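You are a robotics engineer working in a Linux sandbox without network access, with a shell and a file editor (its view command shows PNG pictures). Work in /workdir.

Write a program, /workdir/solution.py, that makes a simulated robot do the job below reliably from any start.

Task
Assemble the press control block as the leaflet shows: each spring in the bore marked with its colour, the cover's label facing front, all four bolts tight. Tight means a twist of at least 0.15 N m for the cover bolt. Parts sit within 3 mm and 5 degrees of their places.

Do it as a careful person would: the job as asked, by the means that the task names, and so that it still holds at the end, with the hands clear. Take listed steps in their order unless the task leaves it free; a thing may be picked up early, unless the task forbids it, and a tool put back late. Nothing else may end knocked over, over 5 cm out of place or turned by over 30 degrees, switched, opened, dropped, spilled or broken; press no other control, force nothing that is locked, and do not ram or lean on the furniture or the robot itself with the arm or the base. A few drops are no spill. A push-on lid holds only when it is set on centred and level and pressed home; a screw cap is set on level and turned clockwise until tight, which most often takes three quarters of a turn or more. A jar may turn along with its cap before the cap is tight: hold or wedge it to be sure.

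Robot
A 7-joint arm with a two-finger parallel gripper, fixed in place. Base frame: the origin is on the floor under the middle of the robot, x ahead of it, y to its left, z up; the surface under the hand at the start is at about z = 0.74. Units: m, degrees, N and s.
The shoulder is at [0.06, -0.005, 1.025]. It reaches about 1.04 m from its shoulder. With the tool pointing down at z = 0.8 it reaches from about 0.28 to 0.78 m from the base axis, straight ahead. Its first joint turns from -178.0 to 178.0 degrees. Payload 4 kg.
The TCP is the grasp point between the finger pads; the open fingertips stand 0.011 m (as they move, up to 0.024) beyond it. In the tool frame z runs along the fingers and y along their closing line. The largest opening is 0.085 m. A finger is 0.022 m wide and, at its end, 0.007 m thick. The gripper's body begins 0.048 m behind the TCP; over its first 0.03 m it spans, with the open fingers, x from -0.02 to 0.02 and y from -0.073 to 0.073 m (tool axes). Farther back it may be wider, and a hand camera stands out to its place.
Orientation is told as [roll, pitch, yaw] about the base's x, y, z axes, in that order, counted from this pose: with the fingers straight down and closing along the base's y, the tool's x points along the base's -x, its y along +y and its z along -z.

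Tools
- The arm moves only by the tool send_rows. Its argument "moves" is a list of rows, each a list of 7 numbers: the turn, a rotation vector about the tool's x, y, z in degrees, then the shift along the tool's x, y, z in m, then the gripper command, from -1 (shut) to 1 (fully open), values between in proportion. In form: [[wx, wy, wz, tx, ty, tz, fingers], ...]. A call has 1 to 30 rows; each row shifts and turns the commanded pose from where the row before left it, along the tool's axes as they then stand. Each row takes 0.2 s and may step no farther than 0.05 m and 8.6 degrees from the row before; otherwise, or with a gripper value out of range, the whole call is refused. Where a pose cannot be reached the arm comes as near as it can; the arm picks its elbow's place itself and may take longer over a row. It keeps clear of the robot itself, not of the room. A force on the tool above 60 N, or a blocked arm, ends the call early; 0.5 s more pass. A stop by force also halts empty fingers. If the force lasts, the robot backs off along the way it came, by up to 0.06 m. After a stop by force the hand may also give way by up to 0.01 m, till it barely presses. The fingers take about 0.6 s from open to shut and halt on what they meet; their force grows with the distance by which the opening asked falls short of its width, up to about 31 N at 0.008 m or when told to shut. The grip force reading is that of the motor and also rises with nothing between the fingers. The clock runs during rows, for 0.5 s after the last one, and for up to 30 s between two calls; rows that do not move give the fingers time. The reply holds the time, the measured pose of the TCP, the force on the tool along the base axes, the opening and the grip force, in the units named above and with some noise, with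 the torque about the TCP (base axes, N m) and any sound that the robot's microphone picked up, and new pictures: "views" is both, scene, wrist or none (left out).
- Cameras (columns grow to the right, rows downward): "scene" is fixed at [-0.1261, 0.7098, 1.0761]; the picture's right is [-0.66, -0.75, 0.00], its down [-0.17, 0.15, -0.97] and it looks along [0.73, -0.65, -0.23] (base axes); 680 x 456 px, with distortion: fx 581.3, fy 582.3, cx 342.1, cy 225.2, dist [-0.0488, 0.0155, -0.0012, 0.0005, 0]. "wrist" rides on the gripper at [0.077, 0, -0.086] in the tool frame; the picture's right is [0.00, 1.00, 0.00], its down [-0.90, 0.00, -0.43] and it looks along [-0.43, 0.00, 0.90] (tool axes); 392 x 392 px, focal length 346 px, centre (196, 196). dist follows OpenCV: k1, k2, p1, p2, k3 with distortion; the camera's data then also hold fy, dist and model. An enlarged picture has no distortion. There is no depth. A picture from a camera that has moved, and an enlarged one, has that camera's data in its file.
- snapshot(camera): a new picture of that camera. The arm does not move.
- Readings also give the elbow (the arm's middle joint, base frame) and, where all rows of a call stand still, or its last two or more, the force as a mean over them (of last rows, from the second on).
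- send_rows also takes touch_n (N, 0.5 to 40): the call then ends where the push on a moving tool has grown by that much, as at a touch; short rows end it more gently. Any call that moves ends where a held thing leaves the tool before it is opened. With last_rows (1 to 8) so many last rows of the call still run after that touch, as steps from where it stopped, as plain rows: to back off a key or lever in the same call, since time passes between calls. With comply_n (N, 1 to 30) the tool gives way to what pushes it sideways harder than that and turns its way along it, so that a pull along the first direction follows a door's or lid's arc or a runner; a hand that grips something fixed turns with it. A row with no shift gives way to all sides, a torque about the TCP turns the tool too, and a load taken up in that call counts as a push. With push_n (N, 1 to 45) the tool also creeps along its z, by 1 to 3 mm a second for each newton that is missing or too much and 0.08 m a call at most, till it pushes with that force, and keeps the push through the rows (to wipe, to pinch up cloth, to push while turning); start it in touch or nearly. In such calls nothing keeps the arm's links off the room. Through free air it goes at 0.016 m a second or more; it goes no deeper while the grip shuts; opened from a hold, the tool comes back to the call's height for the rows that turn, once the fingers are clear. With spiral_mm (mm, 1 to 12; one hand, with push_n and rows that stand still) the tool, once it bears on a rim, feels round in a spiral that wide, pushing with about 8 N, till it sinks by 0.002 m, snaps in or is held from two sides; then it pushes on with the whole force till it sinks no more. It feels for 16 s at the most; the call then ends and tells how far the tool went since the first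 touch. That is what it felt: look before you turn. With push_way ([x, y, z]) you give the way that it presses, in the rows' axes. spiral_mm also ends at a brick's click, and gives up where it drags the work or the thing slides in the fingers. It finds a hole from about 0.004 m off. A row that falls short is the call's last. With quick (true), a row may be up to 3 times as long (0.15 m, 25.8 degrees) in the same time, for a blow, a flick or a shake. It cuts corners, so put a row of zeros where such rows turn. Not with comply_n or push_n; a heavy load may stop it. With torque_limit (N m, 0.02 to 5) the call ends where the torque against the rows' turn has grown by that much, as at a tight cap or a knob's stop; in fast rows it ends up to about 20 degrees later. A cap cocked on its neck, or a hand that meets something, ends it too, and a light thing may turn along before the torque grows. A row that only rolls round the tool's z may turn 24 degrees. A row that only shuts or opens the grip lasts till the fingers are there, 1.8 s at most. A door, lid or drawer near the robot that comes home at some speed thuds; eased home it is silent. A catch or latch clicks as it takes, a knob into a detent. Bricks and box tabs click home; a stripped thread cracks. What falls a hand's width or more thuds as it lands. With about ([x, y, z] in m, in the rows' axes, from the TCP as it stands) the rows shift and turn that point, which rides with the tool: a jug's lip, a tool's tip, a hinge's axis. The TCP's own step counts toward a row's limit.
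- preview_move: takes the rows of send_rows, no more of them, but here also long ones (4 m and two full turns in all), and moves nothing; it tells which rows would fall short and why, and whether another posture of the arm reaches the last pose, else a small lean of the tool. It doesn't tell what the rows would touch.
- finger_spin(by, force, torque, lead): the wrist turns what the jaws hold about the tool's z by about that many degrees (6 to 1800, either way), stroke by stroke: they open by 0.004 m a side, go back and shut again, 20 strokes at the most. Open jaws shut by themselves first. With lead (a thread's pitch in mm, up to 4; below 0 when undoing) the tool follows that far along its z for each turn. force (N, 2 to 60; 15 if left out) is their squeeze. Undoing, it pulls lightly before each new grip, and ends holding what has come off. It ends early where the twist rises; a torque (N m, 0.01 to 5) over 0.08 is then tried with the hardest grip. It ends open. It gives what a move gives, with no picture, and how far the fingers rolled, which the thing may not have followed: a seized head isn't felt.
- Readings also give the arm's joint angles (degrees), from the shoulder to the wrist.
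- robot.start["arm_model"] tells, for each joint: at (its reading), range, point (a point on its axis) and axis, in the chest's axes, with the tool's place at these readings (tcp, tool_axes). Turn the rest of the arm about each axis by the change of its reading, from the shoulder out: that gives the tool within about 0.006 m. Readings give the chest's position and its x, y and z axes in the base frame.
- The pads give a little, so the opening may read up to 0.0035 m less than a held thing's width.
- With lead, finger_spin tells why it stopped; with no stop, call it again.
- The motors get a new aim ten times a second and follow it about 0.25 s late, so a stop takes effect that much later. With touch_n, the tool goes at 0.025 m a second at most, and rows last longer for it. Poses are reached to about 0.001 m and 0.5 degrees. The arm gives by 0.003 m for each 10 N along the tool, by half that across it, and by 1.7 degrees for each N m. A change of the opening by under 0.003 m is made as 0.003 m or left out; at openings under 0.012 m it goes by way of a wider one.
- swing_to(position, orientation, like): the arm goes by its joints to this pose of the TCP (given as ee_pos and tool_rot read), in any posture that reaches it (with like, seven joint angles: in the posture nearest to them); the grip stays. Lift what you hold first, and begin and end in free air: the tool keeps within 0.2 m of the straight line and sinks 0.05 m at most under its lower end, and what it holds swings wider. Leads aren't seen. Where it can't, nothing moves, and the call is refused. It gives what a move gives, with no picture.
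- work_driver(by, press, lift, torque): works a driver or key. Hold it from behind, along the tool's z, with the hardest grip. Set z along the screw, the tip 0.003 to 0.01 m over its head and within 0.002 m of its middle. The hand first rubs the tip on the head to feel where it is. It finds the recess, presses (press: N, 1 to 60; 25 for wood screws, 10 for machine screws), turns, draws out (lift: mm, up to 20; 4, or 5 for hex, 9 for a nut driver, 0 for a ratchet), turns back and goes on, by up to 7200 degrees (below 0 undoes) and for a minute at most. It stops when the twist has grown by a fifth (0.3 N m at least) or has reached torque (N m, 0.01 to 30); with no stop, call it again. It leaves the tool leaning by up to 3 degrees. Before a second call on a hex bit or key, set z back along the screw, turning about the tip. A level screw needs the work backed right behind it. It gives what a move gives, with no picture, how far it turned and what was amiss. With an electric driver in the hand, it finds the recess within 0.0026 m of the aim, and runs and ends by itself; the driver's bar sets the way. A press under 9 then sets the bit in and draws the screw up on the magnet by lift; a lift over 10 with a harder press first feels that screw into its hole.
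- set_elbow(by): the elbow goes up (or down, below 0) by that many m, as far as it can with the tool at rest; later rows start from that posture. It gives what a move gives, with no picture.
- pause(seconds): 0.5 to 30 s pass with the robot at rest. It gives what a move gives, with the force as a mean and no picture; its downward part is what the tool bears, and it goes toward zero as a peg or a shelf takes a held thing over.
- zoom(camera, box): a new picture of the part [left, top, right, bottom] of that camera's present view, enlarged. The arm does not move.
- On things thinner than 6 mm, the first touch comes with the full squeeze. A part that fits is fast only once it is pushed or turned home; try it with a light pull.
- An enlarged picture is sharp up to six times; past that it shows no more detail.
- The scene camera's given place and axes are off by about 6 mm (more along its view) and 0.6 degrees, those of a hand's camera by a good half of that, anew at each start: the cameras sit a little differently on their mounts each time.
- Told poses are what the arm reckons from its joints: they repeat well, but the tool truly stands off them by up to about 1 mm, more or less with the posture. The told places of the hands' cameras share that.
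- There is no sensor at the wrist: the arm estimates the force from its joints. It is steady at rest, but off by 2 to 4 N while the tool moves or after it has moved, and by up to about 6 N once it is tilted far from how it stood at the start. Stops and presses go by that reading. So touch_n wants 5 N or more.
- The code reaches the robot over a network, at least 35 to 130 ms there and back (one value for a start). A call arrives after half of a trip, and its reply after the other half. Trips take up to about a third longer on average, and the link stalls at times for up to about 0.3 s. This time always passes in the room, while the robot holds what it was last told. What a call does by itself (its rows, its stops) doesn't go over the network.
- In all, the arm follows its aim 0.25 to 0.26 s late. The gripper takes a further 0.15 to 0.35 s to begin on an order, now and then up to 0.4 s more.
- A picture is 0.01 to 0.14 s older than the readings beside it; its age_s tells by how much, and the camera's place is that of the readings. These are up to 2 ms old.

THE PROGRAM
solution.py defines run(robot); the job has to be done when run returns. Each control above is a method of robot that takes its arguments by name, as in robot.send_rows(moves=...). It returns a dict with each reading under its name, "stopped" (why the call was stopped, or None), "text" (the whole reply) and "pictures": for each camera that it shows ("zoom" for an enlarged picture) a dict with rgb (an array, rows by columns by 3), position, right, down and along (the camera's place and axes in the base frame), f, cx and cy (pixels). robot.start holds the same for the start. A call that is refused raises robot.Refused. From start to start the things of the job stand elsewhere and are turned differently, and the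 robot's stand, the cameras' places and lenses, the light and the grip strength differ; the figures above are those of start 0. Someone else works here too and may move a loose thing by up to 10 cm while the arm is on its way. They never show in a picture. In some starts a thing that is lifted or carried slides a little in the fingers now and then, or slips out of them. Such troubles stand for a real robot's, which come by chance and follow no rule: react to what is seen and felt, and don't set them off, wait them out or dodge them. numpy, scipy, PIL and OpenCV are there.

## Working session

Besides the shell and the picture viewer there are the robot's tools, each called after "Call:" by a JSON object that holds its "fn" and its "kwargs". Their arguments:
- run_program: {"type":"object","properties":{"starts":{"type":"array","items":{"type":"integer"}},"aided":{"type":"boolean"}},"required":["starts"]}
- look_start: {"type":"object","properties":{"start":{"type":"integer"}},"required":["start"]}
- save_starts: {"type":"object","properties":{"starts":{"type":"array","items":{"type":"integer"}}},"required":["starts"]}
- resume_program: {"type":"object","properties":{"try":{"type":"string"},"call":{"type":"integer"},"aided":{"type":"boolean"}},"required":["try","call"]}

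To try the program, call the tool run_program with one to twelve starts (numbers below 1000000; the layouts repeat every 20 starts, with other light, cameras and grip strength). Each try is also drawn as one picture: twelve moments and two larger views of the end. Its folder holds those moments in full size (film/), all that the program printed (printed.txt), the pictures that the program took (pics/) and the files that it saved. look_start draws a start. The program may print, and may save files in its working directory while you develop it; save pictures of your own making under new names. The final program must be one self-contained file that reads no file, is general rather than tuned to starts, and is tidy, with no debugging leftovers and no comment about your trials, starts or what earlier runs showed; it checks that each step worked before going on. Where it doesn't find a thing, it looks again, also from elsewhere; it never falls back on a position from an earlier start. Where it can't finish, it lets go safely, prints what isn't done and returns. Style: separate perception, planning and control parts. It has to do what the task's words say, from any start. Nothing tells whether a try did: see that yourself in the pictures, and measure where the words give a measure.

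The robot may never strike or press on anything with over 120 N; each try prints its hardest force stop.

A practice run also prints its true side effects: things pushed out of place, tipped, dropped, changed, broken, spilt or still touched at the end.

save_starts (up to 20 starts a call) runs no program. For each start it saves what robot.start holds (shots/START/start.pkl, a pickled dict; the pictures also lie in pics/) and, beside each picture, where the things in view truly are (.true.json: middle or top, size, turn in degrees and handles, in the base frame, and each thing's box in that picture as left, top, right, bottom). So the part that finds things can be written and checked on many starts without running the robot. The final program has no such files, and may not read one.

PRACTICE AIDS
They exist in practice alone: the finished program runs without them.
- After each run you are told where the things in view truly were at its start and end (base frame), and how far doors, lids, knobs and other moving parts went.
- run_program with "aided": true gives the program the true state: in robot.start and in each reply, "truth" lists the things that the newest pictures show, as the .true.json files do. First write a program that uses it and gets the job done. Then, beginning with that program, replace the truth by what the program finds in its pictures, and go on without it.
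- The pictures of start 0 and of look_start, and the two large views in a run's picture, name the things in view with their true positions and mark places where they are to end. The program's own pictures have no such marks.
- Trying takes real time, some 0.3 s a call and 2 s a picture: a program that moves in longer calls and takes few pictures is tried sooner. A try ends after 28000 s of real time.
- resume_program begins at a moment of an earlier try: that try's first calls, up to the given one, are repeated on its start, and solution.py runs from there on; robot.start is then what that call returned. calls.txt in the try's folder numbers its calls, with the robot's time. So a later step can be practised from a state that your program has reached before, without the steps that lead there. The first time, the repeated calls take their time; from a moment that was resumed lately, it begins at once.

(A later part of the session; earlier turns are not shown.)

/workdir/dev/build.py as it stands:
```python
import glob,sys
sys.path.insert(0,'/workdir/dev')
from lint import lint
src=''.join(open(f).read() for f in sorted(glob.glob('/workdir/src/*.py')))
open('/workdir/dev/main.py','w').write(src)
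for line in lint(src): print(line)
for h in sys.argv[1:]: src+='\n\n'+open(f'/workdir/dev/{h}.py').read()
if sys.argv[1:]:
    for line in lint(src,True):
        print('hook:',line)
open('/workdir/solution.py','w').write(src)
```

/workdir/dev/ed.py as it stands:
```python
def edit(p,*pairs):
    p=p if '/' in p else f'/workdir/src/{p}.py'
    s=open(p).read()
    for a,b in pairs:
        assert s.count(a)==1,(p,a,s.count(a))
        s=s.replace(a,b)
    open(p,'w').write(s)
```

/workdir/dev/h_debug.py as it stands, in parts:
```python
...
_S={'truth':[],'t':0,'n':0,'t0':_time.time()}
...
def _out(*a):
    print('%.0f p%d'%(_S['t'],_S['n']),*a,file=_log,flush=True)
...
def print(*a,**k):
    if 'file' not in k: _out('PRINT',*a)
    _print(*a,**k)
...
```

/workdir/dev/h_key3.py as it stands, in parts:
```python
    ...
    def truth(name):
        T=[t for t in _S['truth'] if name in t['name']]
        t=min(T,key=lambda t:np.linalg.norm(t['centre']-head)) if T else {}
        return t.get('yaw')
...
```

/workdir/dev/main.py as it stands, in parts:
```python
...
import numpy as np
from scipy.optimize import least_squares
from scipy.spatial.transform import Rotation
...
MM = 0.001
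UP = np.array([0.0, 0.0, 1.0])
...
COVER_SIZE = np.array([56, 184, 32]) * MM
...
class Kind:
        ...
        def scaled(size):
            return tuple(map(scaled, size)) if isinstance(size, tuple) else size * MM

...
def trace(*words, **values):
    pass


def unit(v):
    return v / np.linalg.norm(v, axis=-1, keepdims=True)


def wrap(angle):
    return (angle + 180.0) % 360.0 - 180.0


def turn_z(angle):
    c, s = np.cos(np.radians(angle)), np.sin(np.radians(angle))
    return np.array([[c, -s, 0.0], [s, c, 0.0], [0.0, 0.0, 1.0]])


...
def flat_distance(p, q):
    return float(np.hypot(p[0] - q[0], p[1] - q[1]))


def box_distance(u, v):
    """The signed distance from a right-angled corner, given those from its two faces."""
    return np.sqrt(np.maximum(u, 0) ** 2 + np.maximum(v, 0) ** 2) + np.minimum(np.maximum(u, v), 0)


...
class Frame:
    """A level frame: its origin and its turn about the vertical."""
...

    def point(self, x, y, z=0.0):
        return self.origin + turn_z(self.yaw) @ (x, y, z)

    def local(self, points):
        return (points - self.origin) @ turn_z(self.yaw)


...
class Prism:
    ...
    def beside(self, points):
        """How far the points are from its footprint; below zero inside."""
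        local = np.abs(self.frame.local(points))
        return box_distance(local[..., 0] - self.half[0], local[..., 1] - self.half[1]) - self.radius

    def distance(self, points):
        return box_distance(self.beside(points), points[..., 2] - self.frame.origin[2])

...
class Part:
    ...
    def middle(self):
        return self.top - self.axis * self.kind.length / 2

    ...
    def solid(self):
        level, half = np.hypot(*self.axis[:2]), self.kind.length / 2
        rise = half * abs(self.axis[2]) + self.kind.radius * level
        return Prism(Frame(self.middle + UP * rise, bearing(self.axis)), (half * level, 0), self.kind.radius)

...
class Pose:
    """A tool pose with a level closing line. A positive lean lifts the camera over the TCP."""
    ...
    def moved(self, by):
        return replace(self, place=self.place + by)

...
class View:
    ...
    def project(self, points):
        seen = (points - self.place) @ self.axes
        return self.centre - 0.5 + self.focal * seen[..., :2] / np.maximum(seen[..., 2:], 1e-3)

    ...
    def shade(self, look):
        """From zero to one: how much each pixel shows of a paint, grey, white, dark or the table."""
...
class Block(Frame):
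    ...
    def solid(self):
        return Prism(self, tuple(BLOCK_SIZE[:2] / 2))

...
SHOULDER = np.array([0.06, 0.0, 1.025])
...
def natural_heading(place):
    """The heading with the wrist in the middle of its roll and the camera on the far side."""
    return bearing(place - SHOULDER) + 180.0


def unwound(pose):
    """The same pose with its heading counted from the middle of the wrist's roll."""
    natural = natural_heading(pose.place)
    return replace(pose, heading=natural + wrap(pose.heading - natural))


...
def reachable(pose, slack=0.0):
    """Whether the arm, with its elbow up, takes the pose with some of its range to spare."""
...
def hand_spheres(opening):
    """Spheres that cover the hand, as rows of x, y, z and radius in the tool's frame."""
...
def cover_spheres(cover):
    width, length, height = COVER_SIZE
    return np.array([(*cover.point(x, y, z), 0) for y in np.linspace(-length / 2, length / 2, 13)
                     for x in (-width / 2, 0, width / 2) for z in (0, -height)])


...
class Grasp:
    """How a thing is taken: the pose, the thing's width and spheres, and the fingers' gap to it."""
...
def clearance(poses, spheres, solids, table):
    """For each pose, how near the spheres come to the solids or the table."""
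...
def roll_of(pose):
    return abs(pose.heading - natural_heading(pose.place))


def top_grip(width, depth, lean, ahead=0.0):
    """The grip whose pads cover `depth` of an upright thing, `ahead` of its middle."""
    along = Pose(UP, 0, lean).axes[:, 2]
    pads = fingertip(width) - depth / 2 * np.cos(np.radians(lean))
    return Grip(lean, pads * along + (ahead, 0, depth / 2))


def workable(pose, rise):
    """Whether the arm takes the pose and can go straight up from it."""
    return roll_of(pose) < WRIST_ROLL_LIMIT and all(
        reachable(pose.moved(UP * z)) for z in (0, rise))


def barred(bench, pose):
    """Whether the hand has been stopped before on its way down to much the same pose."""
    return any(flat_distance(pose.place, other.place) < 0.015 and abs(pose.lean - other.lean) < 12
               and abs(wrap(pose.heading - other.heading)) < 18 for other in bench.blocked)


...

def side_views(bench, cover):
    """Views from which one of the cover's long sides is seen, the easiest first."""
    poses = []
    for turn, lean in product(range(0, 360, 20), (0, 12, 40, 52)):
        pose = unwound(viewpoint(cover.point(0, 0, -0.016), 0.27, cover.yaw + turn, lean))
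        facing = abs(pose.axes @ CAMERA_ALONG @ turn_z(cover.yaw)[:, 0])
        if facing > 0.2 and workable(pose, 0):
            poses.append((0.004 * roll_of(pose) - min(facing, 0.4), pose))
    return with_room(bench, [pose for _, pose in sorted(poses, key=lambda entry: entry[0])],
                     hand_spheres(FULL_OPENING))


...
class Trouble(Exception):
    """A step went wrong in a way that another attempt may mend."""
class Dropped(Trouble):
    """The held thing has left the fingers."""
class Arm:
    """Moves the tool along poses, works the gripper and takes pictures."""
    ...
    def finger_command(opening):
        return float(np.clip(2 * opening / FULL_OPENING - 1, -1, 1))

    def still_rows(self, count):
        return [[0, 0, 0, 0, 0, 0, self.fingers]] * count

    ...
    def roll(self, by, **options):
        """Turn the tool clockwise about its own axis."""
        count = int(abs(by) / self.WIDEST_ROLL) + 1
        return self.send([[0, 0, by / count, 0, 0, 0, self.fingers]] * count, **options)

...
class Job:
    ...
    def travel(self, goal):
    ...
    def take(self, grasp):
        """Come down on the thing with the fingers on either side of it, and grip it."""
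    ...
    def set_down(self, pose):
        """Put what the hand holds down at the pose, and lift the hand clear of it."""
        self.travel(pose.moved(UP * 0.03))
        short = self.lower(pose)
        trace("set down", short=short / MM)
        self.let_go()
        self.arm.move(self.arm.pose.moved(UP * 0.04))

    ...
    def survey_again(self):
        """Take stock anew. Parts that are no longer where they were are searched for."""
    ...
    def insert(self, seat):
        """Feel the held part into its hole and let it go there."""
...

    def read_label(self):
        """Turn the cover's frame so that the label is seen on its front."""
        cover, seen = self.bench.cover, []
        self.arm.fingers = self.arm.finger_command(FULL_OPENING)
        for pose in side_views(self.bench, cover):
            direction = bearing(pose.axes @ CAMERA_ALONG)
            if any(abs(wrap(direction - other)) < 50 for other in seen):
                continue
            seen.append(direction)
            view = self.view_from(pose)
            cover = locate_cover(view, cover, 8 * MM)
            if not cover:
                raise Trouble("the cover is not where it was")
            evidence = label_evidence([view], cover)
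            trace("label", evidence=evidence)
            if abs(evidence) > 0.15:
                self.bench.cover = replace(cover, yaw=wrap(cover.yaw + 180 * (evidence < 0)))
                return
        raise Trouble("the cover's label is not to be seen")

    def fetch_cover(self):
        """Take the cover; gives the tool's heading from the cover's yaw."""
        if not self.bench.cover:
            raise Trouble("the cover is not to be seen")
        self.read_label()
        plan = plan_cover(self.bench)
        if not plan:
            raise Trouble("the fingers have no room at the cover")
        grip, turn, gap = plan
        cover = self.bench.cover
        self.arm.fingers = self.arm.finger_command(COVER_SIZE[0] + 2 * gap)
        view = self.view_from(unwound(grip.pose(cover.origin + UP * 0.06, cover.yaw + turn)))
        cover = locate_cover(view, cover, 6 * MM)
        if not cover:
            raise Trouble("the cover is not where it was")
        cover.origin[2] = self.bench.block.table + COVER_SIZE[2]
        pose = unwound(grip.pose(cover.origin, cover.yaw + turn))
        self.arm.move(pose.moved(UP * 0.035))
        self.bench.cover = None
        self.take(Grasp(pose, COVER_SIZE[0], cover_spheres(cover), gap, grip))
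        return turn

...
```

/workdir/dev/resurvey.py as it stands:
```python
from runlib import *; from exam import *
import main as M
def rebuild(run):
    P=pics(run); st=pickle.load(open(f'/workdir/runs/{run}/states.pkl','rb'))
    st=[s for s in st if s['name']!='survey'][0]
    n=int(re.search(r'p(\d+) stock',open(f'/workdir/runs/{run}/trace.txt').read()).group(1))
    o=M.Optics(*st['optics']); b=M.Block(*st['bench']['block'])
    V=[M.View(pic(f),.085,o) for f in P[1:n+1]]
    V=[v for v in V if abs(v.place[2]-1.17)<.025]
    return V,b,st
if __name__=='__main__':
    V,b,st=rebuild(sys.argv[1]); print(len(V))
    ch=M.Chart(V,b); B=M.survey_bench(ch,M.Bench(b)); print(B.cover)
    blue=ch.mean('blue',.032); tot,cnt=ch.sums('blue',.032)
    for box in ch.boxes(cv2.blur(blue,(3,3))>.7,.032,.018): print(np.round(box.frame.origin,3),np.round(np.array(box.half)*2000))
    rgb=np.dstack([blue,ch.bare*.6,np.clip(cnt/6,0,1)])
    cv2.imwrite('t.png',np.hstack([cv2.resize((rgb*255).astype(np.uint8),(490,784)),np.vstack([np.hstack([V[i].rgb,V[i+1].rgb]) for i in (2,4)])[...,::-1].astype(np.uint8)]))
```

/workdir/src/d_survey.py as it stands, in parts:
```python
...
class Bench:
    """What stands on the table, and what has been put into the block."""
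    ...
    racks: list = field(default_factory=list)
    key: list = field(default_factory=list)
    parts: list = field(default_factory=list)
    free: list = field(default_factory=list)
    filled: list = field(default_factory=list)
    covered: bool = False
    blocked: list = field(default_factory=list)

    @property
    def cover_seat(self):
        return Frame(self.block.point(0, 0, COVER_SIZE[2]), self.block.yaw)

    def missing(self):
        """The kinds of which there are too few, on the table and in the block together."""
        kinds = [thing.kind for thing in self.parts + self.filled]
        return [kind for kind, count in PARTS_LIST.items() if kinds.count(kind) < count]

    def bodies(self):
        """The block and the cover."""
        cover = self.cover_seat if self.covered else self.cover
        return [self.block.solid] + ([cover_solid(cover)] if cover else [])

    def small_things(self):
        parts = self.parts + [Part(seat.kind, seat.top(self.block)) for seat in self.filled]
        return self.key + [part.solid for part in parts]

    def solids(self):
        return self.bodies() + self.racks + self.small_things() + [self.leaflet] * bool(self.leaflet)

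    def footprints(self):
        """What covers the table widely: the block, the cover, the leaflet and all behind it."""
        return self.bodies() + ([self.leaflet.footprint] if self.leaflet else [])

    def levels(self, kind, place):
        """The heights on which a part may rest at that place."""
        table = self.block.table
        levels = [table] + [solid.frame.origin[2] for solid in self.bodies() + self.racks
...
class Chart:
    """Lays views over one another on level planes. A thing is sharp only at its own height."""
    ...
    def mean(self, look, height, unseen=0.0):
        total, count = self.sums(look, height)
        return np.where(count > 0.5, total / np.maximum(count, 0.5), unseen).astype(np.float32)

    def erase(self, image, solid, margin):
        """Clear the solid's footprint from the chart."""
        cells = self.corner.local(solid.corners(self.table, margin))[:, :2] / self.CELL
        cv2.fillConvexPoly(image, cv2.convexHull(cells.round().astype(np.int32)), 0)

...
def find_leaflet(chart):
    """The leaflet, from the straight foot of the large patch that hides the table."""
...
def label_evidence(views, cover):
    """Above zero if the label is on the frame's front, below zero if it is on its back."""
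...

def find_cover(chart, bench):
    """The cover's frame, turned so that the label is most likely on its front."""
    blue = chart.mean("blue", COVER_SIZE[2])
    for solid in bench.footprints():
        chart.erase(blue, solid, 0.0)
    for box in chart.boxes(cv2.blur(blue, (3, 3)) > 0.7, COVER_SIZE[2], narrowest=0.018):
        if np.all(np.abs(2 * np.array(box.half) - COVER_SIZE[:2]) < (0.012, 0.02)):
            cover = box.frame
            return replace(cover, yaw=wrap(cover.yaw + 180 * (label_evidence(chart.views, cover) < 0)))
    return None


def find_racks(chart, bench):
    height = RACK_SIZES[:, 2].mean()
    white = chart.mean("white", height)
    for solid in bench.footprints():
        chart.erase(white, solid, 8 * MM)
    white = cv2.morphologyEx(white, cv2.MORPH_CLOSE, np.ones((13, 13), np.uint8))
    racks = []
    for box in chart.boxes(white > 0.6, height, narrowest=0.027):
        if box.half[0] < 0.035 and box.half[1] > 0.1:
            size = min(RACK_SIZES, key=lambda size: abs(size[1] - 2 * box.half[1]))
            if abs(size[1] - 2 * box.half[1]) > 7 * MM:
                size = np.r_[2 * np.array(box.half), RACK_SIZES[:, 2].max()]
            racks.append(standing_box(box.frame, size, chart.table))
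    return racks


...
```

```bash
cd /workdir && python3 - <<'EOF'
import sys; sys.path.insert(0,'dev')
from ed import edit
edit('a_model',('''    def point(self, x, y, z=0.0):
        return self.origin + turn_z(self.yaw) @ (x, y, z)

    def local(self, points):
        return (points - self.origin) @ turn_z(self.yaw)
''','''    @property
    def axes(self):
        return turn_z(self.yaw)

    def point(self, x, y, z=0.0):
        return self.origin + self.axes @ (x, y, z)

    def local(self, points):
        return (points - self.origin) @ self.axes


@dataclass
class Slant(Frame):
    """A frame that is also pitched about its x, and then rolled about its y."""
    pitch: float
    roll: float

    @property
    def axes(self):
        return Rotation.from_euler("ZXY", (self.yaw, self.pitch, self.roll), degrees=True).as_matrix()
'''),
("return box_distance(self.beside(points), points[..., 2] - self.frame.origin[2])","return box_distance(self.beside(points), self.frame.local(points)[..., 2])"))
s=open('src/d_survey.py').read()
a=s.index('def find_cover('); b=s.index('def find_racks(')
s=s[:a]+'''def cover_skin():
    """Points along the edges of the cover, from its middle."""
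    ticks = [np.linspace(-size / 2, size / 2, count) for size, count in zip(COVER_SIZE, (4, 10, 3))]
    points = np.array(list(product(*ticks)))
    return points[np.sum(np.abs(points) > COVER_SIZE / 2 - MM, axis=1) > 1]


def way_into_blue(view, near):
    """For each pixel: how far it is from the blue patch at that place, or from what the view hides."""
    blue = cv2.morphologyEx((view.shade("blue") > 0.45).astype(np.uint8), cv2.MORPH_OPEN, np.ones((5, 5)))
    patch, pixels = np.zeros_like(blue), view.project(near).astype(np.float32)
    rims = [rim for rim in cv2.findContours(blue, cv2.RETR_EXTERNAL, cv2.CHAIN_APPROX_SIMPLE)[0]
            if any(cv2.pointPolygonTest(rim, pixel, True) > -4 for pixel in pixels)]
    if rims:
        cv2.fillConvexPoly(patch, cv2.convexHull(np.vstack(rims)), 1)
    inside = cv2.erode(patch, np.ones((3, 3))) | (view.clear < 0.5)
    inside[[0, -1]], inside[:, [0, -1]] = 1, 1
    return cv2.GaussianBlur(cv2.distanceTransform(1 - inside, cv2.DIST_L2, 5), (0, 0), 1)


def fit_cover_body(chart, rough):
    """The frame, level or not, in which the cover fills the blue patch in all of the views."""
    skin, spine = cover_skin(), np.array([rough.point(0, y) for y in np.linspace(-0.05, 0.05, 5)])
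    ways = [(view, way_into_blue(view, spine)) for view in chart.views]
    spread = np.array([0.01, 0.01, 0.01, 5, 5, 10])

    def misfit(scaled):
        x, y, z, *angles = scaled * spread
        body = Slant(np.array([x, y, z]), *angles)
        points = body.origin + skin @ body.axes.T
        gaps = [map_coordinates(way, view.project(points).T[::-1], order=1) for view, way in ways]
        return np.concatenate(gaps + [np.maximum(chart.table - points[:, 2], 0) / MM, 0.3 * scaled[4:]])

    guesses = [(*rough.origin[:2], chart.table + height, rough.yaw, pitch, 0)
               for height, pitch in ((0.016, 0), (0.045, 15), (0.045, -15), (0.09, 0))]
    fit = min((least_squares(misfit, guess / spread, loss="soft_l1", diff_step=1e-3, max_nfev=40)
               for guess in guesses), key=lambda fit: fit.cost)
    x, y, z, *angles = fit.x * spread
    body = Slant(np.array([x, y, z]), *angles)
    trace("body", cost=fit.cost, at=body.origin * 1000, angles=angles)
    return replace(body, origin=body.point(0, 0, COVER_SIZE[2] / 2))


def find_cover(chart, bench):
    """The cover's frame. If it lies flat on the table, its label is most likely on the front."""
    blue = chart.mean("blue", COVER_SIZE[2])
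    if bench.leaflet:
        chart.erase(blue, bench.leaflet.footprint, 0.0)
    boxes = [box for box in chart.boxes(cv2.blur(blue, (3, 3)) > 0.5, COVER_SIZE[2], narrowest=0.018)
             if box.half[1] > 0.06]
    if not boxes:
        return None
    cover = fit_cover_body(chart, max(boxes, key=lambda box: box.half[0]).frame)
    flat = Frame(np.r_[cover.origin[:2], chart.table + COVER_SIZE[2]], cover.yaw)
    if cover.origin[2] > flat.origin[2] + 5 * MM:
        return cover
    return replace(flat, yaw=wrap(flat.yaw + 180 * (label_evidence(chart.views, flat) < 0)))


'''+s[b:]
open('src/d_survey.py','w').write(s)
edit('a_model',("from scipy.optimize import","from scipy.ndimage import map_coordinates\nfrom scipy.optimize import"))
edit('g_plan',('''def side_views(bench, cover):''','''def plan_laying_flat(bench):
    """For a cover that lies askew: its grasp, and the pose that lays it on free table; or None."""
    cover, solids, table = bench.cover, replace(bench, cover=None).solids(), bench.block.table
    top = cover.point(0, 0, -COVER_SIZE[2] / 2) + replace(cover, roll=0).axes[:, 2] * COVER_SIZE[2] / 2
    spots = [spot for spot, room in sorted(bench.free, key=lambda free: -free[1])
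             if 0.35 < flat_distance(spot, SHOULDER) < 0.62 and room > 0.05][:80]
    for depth, gap, lean, turn in product((0.02, 0.014), (0.01, 3 * MM), (0, 12, -12, 24), (90, -90)):
        grip, heading = top_grip(COVER_SIZE[0], depth, lean), cover.yaw + turn
        pose = Pose(np.zeros(3), heading, lean - np.sign(turn) * cover.pitch)
        pose = unwound(pose.moved(top - grip.top(pose)))
        grasp = Grasp(pose, COVER_SIZE[0] + 6 * MM, cover_spheres(cover), gap, play=6 * MM)
        hand = hand_spheres(grasp.width + 2 * gap)
        if (roll_of(pose) > 160 or not (reachable(pose) and reachable(pose.moved(UP * 0.05)))
                or barred(bench, pose) or clearance([pose], hand, solids, table)[0] < MM):
            continue
        for spot, twist in product(spots, (0, 45, -45, 90, -90)):
            release = grip.pose(spot + UP * (COVER_SIZE[2] - 2 * MM), natural_heading(spot) + twist)
            if (workable(release, 0.06) and
                    clearance([release], np.vstack([hand, grasp.held_spheres]), solids, -np.inf)[0] > 0.02):
                return grasp, release
    return None


def side_views(bench, cover):'''))
edit('i_job',('''    def read_label(self):''','''    def lay_cover_flat(self):
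        """Take the cover from where it lies askew, and lay it on the table."""
        plan = plan_laying_flat(self.bench)
        if not plan:
            raise Trouble("the cover lies where the fingers have no room")
        grasp, release = plan
        trace("laying", lean=grasp.pose.lean, roll=roll_of(grasp.pose), to=release.place * 1000)
        self.arm.fingers = self.arm.finger_command(grasp.width + 2 * grasp.gap)
        self.travel(grasp.pose.moved(UP * 0.045))
        self.bench.cover = None
        self.take(grasp)
        self.set_down(release)
        self.survey_again()

    def read_label(self):'''),
('''        if not self.bench.cover:
            raise Trouble("the cover is not to be seen")
''','''        if isinstance(self.bench.cover, Slant):
            self.lay_cover_flat()
        if not self.bench.cover or isinstance(self.bench.cover, Slant):
            raise Trouble("the cover is not seen lying flat")
'''))
EOF
python3 dev/build.py h_debug; cd dev; cat > check_cover.py <<'EOF'
from resurvey import *; import time
M.trace=lambda *a,**k: a[0]=='body' and print('  cost %.0f z %.1f pitch %.1f roll %.1f'%(k['cost'],k['at'][2],*k['angles'][1:]),end=' ')
for f in sorted(glob.glob('/workdir/runs/%s/states.pkl'%sys.argv[1])):
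    run=f.split('/')[-2]
    try: V,b,st=rebuild(run)
    except Exception: continue
    ch=M.Chart(V,b); B=M.Bench(b); B.leaflet=M.find_leaflet(ch); t=time.time(); c=M.find_cover(ch,B)
    T=[t for t in truth(int(run.split('start')[1])) if 'control cover' in t['name']]
    print(run,len(V),type(c).__name__,'%.1fs'%(time.time()-t),*([np.round((c.origin-T[0]['centre'])[:2]*1000,1),round(M.wrap(c.yaw-90-T[0]['yaw']),1)] if T and c else []))
EOF
(python3 check_cover.py '036*' > r0.txt & python3 check_cover.py '038*' > r1.txt; wait); cat r0.txt r1.txt
```

```text
  cost 352 z 775.3 pitch 14.1 roll 5.0 036_start46 12 Slant 0.5s [ 1.7 -3.4] 179.2
  cost 176 z 759.2 pitch 0.8 roll -4.0 036_start47 12 Frame 0.4s [-1.4  1.5] 0.3
  cost 153 z 758.3 pitch -0.2 roll 5.6 036_start48 12 Frame 0.4s [ 1.2 -0.5] 0.5
  cost 339 z 789.1 pitch 21.7 roll 0.7 036_start50 12 Slant 0.5s [2.1 6.1] 1.7
  cost 143 z 757.7 pitch -0.0 roll -3.8 036_start51 12 Frame 0.5s [ 0.3 -1.2] 0.0
  cost 136 z 758.6 pitch -1.2 roll -4.4 036_start53 12 Frame 0.3s [-0.5 -1.8] -180.0
  cost 79 z 761.9 pitch -0.0 roll -15.2 036_start55 12 Slant 0.3s [4.2 0. ] 179.3
  cost 236 z 773.4 pitch -11.4 roll -1.8 036_start56 12 Slant 0.4s [-3.5  4.9] -0.7
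  cost 202 z 758.6 pitch -1.5 roll -3.8 036_start57 12 Frame 0.3s [ 1.2 -0.4] -0.9
  cost 147 z 757.2 pitch -0.3 roll 2.3 036_start58 12 Frame 0.4s [-0.3 -1.1] -0.0
  cost 145 z 773.1 pitch -11.3 roll 0.3 036_start59 12 Slant 0.4s [-5.5  1.8] -0.0
  cost 70 z 791.3 pitch 16.1 roll 79.0 038_start5 12 Slant 0.5s [-10.    1.4] -170.7
  cost 181 z 761.6 pitch -2.7 roll -7.2 038_start60 12 Slant 0.3s [-0.8 -3.1] -1.0
  cost 174 z 757.8 pitch -0.3 roll 4.9 038_start61 12 Frame 0.5s [ 1.4 -0.2] 0.5
  cost 133 z 776.6 pitch -13.1 roll 12.6 038_start63 12 Slant 0.4s [5.2 7.8] 2.2
  cost 132 z 843.2 pitch -58.7 roll 86.0 038_start66 12 Slant 0.4s [21.4 11.3] 175.7
  cost 153 z 757.6 pitch 1.0 roll -1.2 038_start67 12 Frame 0.4s [ 0.6 -0.2] -0.1
  cost 319 z 783.0 pitch 17.7 roll 0.4 038_start70 12 Slant 0.4s [1.8 3.9] 1.5
  cost 141 z 818.5 pitch 47.5 roll -61.2 038_start72 12 Slant 0.3s [-11.4   8. ] -23.5
  cost 280 z 764.1 pitch -5.1 roll -2.4 038_start74 12 Slant 0.5s [ 1.  -3.7] 179.8
  cost 237 z 772.2 pitch -10.9 roll -1.8 038_start76 12 Slant 0.3s [-4.4  3.5] -0.7
  cost 156 z 757.6 pitch -1.1 roll 2.2 038_start78 12 Frame 0.3s [-1.3 -0.8] 0.1
  cost 163 z 775.0 pitch -12.7 roll 1.7 038_start79 12 Slant 0.5s [-5.7  2.4] 0.0
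```

```bash
cd /workdir && python3 - <<'EOF'
import sys; sys.path.insert(0,'dev')
from ed import edit
s=open('src/d_survey.py').read()
a=s.index('def cover_skin('); b=s.index('def find_cover(')
s=s[:a]+'''def blue_rim(view, near):
    """Pixels on the rim of the blue patch at those places, where the view shows what is beside it."""
    blue = cv2.morphologyEx((view.shade("blue") > 0.55).astype(np.uint8), cv2.MORPH_OPEN, np.ones((5, 5)))
    rims = [rim[::4, 0] for rim in cv2.findContours(blue, cv2.RETR_EXTERNAL, cv2.CHAIN_APPROX_NONE)[0]
            if any(cv2.pointPolygonTest(rim, pixel, False) > 0 for pixel in view.project(near).tolist())]
    pixels = np.vstack([np.empty((0, 2)), *rims])
    clear = cv2.erode(view.clear, np.ones((5, 5)), borderValue=0)
    return pixels[clear[tuple(pixels.astype(int).T[::-1])] > 0]


def beyond_hull(pixels, corners):
    """How far the pixels lie outside of the corners' convex hull; below zero inside."""
    hull = corners[cv2.convexHull(corners.astype(np.float32), returnPoints=False)[:, 0]]
    normals = unit(np.roll(hull, -1, axis=0) - hull)[:, ::-1] * (1, -1)
    return np.max(pixels @ normals.T - np.sum(hull * normals, axis=1), axis=1)


def fit_cover_body(chart, rough):
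    """The frame, level or not, in which the cover has the blue patch's silhouette in all views."""
    spine = np.array([rough.point(0, y) for y in np.linspace(-0.06, 0.06, 5)])
    rims = [(view, rim) for view in chart.views if len(rim := blue_rim(view, spine))]
    box = np.array(list(product((-0.5, 0.5), repeat=3))) * COVER_SIZE
    spread = np.array([0.01, 0.01, 0.01, 5, 5, 10])

    def body(scaled):
        return Slant(scaled[:3] * spread[:3], *scaled[3:] * spread[3:])

    def misfit(scaled):
        corners = body(scaled).origin + box @ body(scaled).axes.T
        gaps = [beyond_hull(rim, view.project(corners)) + 0.5 for view, rim in rims]
        return np.concatenate(gaps + [5 * np.maximum(chart.table - corners[:, 2], 0) / MM, scaled[4:]])

    guesses = [(*rough.origin[:2], chart.table + height, rough.yaw, pitch, roll) for height, pitch, roll in
               ((0.016, 0, 0), (0.045, 15, 0), (0.045, -15, 0), (0.03, 0, 30), (0.03, 0, -30), (0.09, 0, 0))]
    fit = min((least_squares(misfit, guess / spread, loss="cauchy", f_scale=1.5, max_nfev=40)
               for guess in guesses), key=lambda fit: fit.cost)
    trace("body", cost=fit.cost, at=body(fit.x).origin * 1000, angles=fit.x[3:] * spread[3:])
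    return replace(body(fit.x), origin=body(fit.x).point(0, 0, COVER_SIZE[2] / 2))


'''+s[b:]
open('src/d_survey.py','w').write(s)
edit('a_model',("from scipy.ndimage import map_coordinates\n",""))
EOF
python3 dev/build.py h_debug; cd dev; (python3 check_cover.py '036*' > r0.txt & python3 check_cover.py '038*' > r1.txt; wait); cat r0.txt r1.txt
```

```text
  cost 190 z 758.3 pitch -0.5 roll 8.4 036_start46 12 Frame 0.6s [0.5 1.7] 0.7
  cost 146 z 760.1 pitch 1.0 roll -5.1 036_start47 12 Frame 0.4s [-1.   1.9] 0.5
  cost 168 z 759.0 pitch -0.0 roll 6.5 036_start48 12 Frame 0.3s [ 1.7 -0.4] 0.6
  cost 133 z 758.8 pitch -1.2 roll -1.8 036_start50 12 Frame 0.5s [-0.9 -0.5] 0.3
  cost 97 z 757.9 pitch -0.0 roll -4.2 036_start51 12 Frame 0.4s [ 0.8 -0.7] 0.1
  cost 105 z 758.9 pitch -0.7 roll -3.9 036_start53 12 Frame 0.3s [ 0.2 -1.6] 179.7
  cost 58 z 759.8 pitch 0.0 roll -9.1 036_start55 12 Frame 0.3s [3.1 0.1] -0.5
  cost 78 z 759.2 pitch -0.2 roll -0.2 036_start56 12 Frame 0.3s [-0.   0.8] 0.1
  cost 92 z 756.8 pitch -0.1 roll -5.6 036_start57 12 Frame 0.4s [1.6 0.6] -0.4
  cost 98 z 758.1 pitch -0.3 roll 2.1 036_start58 12 Frame 0.6s [ 0.1 -0.6] 0.1
  cost 64 z 759.6 pitch 0.1 roll 5.6 036_start59 12 Frame 0.3s [-0.5  1.2] -0.1
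  cost 50 z 757.6 pitch -0.2 roll -2.9 038_start5 12 Frame 0.6s [-0.6 -0.7] -0.0
  cost 207 z 759.5 pitch -0.0 roll -7.7 038_start60 12 Frame 0.6s [ 1.2 -1.3] -0.3
  cost 150 z 758.5 pitch -0.6 roll 4.1 038_start61 12 Frame 0.6s [ 1.6 -0.2] 0.5
  cost 54 z 759.2 pitch 0.0 roll 7.2 038_start63 12 Frame 0.3s [1.9 0.1] -0.4
  cost 182 z 757.0 pitch -1.1 roll 6.4 038_start66 12 Frame 0.4s [0.1 0.9] 0.6
  cost 125 z 757.9 pitch 0.1 roll -4.0 038_start67 12 Frame 0.4s [ 1.2 -0.2] 0.1
  cost 151 z 757.5 pitch -0.2 roll -2.9 038_start70 12 Frame 0.4s [-0.1 -0.4] 0.2
  cost 60 z 757.7 pitch 1.0 roll 7.4 038_start72 12 Frame 0.3s [-0.5 -0.4] -0.1
  cost 124 z 758.7 pitch -0.2 roll -4.1 038_start74 12 Frame 0.4s [ 1.  -0.5] 0.4
  cost 91 z 760.4 pitch 0.9 roll -0.8 038_start76 12 Frame 0.3s [-0.6 -0.7] -0.2
  cost 106 z 757.8 pitch -0.6 roll -0.1 038_start78 12 Frame 0.3s [-1.4 -0.6] 0.2
  cost 75 z 760.2 pitch 0.8 roll 5.8 038_start79 12 Frame 0.4s [0.1 1.1] -0.5
```

```bash
cd /workdir && python3 - <<'EOF'
import sys; sys.path.insert(0,'dev')
from ed import edit
edit('d_survey',('(view.shade("blue") > 0.55)','(view.shade("blue") > 0.3)'),
("if cover.origin[2] > flat.origin[2] + 5 * MM:","if cover.origin[2] > flat.origin[2] + 6 * MM or abs(cover.pitch) > 4:"))
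edit('g_plan',("cover_spheres(cover), gap, play=6 * MM)","cover_spheres(cover), gap, grip, play=6 * MM)"))
edit('i_job',('''        self.set_down(release)
        self.survey_again()
''','''        self.set_down(release)
        self.bench.cover = Frame(grasp.grip.top(release), release.heading - 90)
'''),('''        if isinstance(self.bench.cover, Slant):
            self.lay_cover_flat()
        if not self.bench.cover or isinstance(self.bench.cover, Slant):
            raise Trouble("the cover is not seen lying flat")
''','''        if not self.bench.cover:
            raise Trouble("the cover is not to be seen")
        if isinstance(self.bench.cover, Slant):
            self.lay_cover_flat()
'''))
edit('g_plan',("spot + UP * (COVER_SIZE[2] - 2 * MM)","spot + UP * (COVER_SIZE[2] - MM)"))
EOF
python3 dev/build.py h_debug; cd dev; (python3 check_cover.py '036*' > r0.txt & python3 check_cover.py '038*' > r1.txt; wait); cat r0.txt r1.txt | awk '{printf "%s/%s/%s/%s  ",$2,$4,$6,$8}'
cat > h_inject.py <<'EOF'
import random as _rnd
_R=_rnd.Random(); _I={'arm':False,'done':set()}
_P={'cover':INJECT_COVER,'part':INJECT_PART}
_send=Arm.send
def _send2(self,rows,**o):
    if _I['arm'] and len(rows)>3 and _S['job'].held:
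        _I['arm']=False
        k=_R.randint(max(2,int(len(rows)*INJECT_FROM)),len(rows)); rows=rows[:k+1]
        self.fingers=self.finger_command(self.opening+.012)
        rows=[r if i<k-1 else r[:6]+[self.fingers] for i,r in enumerate(rows)]+self.still_rows(2)
        try: _send(self,rows,**o)
        except Dropped: pass
        _out('INJECT',np.round(self.place,3),'beside %.0f'%(1000*_S['job'].bench.block.solid.beside(self.place)))
        raise Dropped('let go on purpose')
    return _send(self,rows,**o)
Arm.send=_send2
def _wrap(name,key):
    f=getattr(Job,name)
    def g(self,*a):
        _S['job']=self; _I['arm']=False
        if not _I['done']: _R.seed(str(self.arm.robot.start['pictures']['scene']['position'])); _I['done'].add(0)
        r=f(self,*a)
        if (name,a) not in _I['done']:
            _I['done'].add((name,a)); _I['arm']=_R.random()<_P[key]
        return r
    setattr(Job,name,g)
_wrap('fetch','part'); _wrap('fetch_cover','cover')
EOF
echo 'INJECT_COVER,INJECT_PART,INJECT_FROM=1,0,.55' > h_cfg.py; cd ..; python3 dev/build.py h_debug h_loose h_cfg h_inject
```

```text
188/759.6/-0.5/8.1  113/760.5/0.9/-5.0  130/761.0/0.7/-0.5  115/759.6/-1.1/-2.3  96/758.5/-0.4/-4.0  60/760.1/-1.1/-0.1  32/758.1/-0.0/-5.2  52/759.9/0.0/-3.1  82/757.4/-0.6/-5.5  68/759.0/-0.3/-0.5  37/760.0/-0.2/3.5  26/757.5/-0.8/-0.7  173/759.6/-0.3/-5.4  97/759.2/-0.7/3.5  39/758.0/-0.5/2.5  168/757.8/-0.6/2.3  84/759.4/0.1/0.9  125/758.1/-0.3/-3.8  59/758.8/0.0/6.4  111/760.2/-0.5/-0.6  47/759.6/0.2/-3.8  65/758.6/-0.7/-1.5  51/760.7/0.9/4.0  
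```

```bash
cd /workdir && python3 - <<'EOF'
import sys; sys.path.insert(0,'dev')
from ed import edit
edit('d_survey',('view.project(corners)) + 0.5 for','view.project(corners)) - 0.5 for'),
("if cover.origin[2] > flat.origin[2] + 6 * MM or abs(cover.pitch) > 4:","if cover.origin[2] > flat.origin[2] + 8 * MM or abs(cover.pitch) > 3.5 or abs(cover.roll) > 13:"))
EOF
python3 dev/build.py h_debug h_loose h_cfg h_inject; cd dev; (python3 check_cover.py '036*' > r0.txt & python3 check_cover.py '038*' > r1.txt; wait); cat r0.txt r1.txt | awk '{printf "%s/%s/%s/%s  ",$2,$4,$6,$8}'
```

```text
247/756.3/-0.8/8.6  217/758.3/1.7/-3.5  212/756.9/-1.1/5.8  192/756.8/-0.0/-1.8  146/756.4/1.1/-4.9  156/756.3/-1.4/-5.8  62/756.1/2.9/-11.2  139/757.9/-0.0/4.1  152/755.3/1.0/-4.3  146/756.3/-0.6/2.4  106/759.8/0.0/8.1  91/755.7/-1.9/-6.6  251/756.5/-0.5/-9.5  209/756.1/-1.3/5.5  56/757.6/2.1/10.9  220/755.6/-1.6/5.4  191/755.9/0.9/-3.0  194/755.7/-0.7/-2.1  88/756.6/1.8/7.5  165/756.9/0.9/-4.3  159/760.9/2.6/1.6  165/755.8/-1.3/4.3  115/759.4/0.0/8.0  
```

```bash
cd /workdir && sed -i 's/view.project(corners)) - 0.5 for/view.project(corners)) + 0.5 for/' src/d_survey.py && python3 dev/build.py h_debug h_loose h_cfg h_inject
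```

```text
(no output)
```

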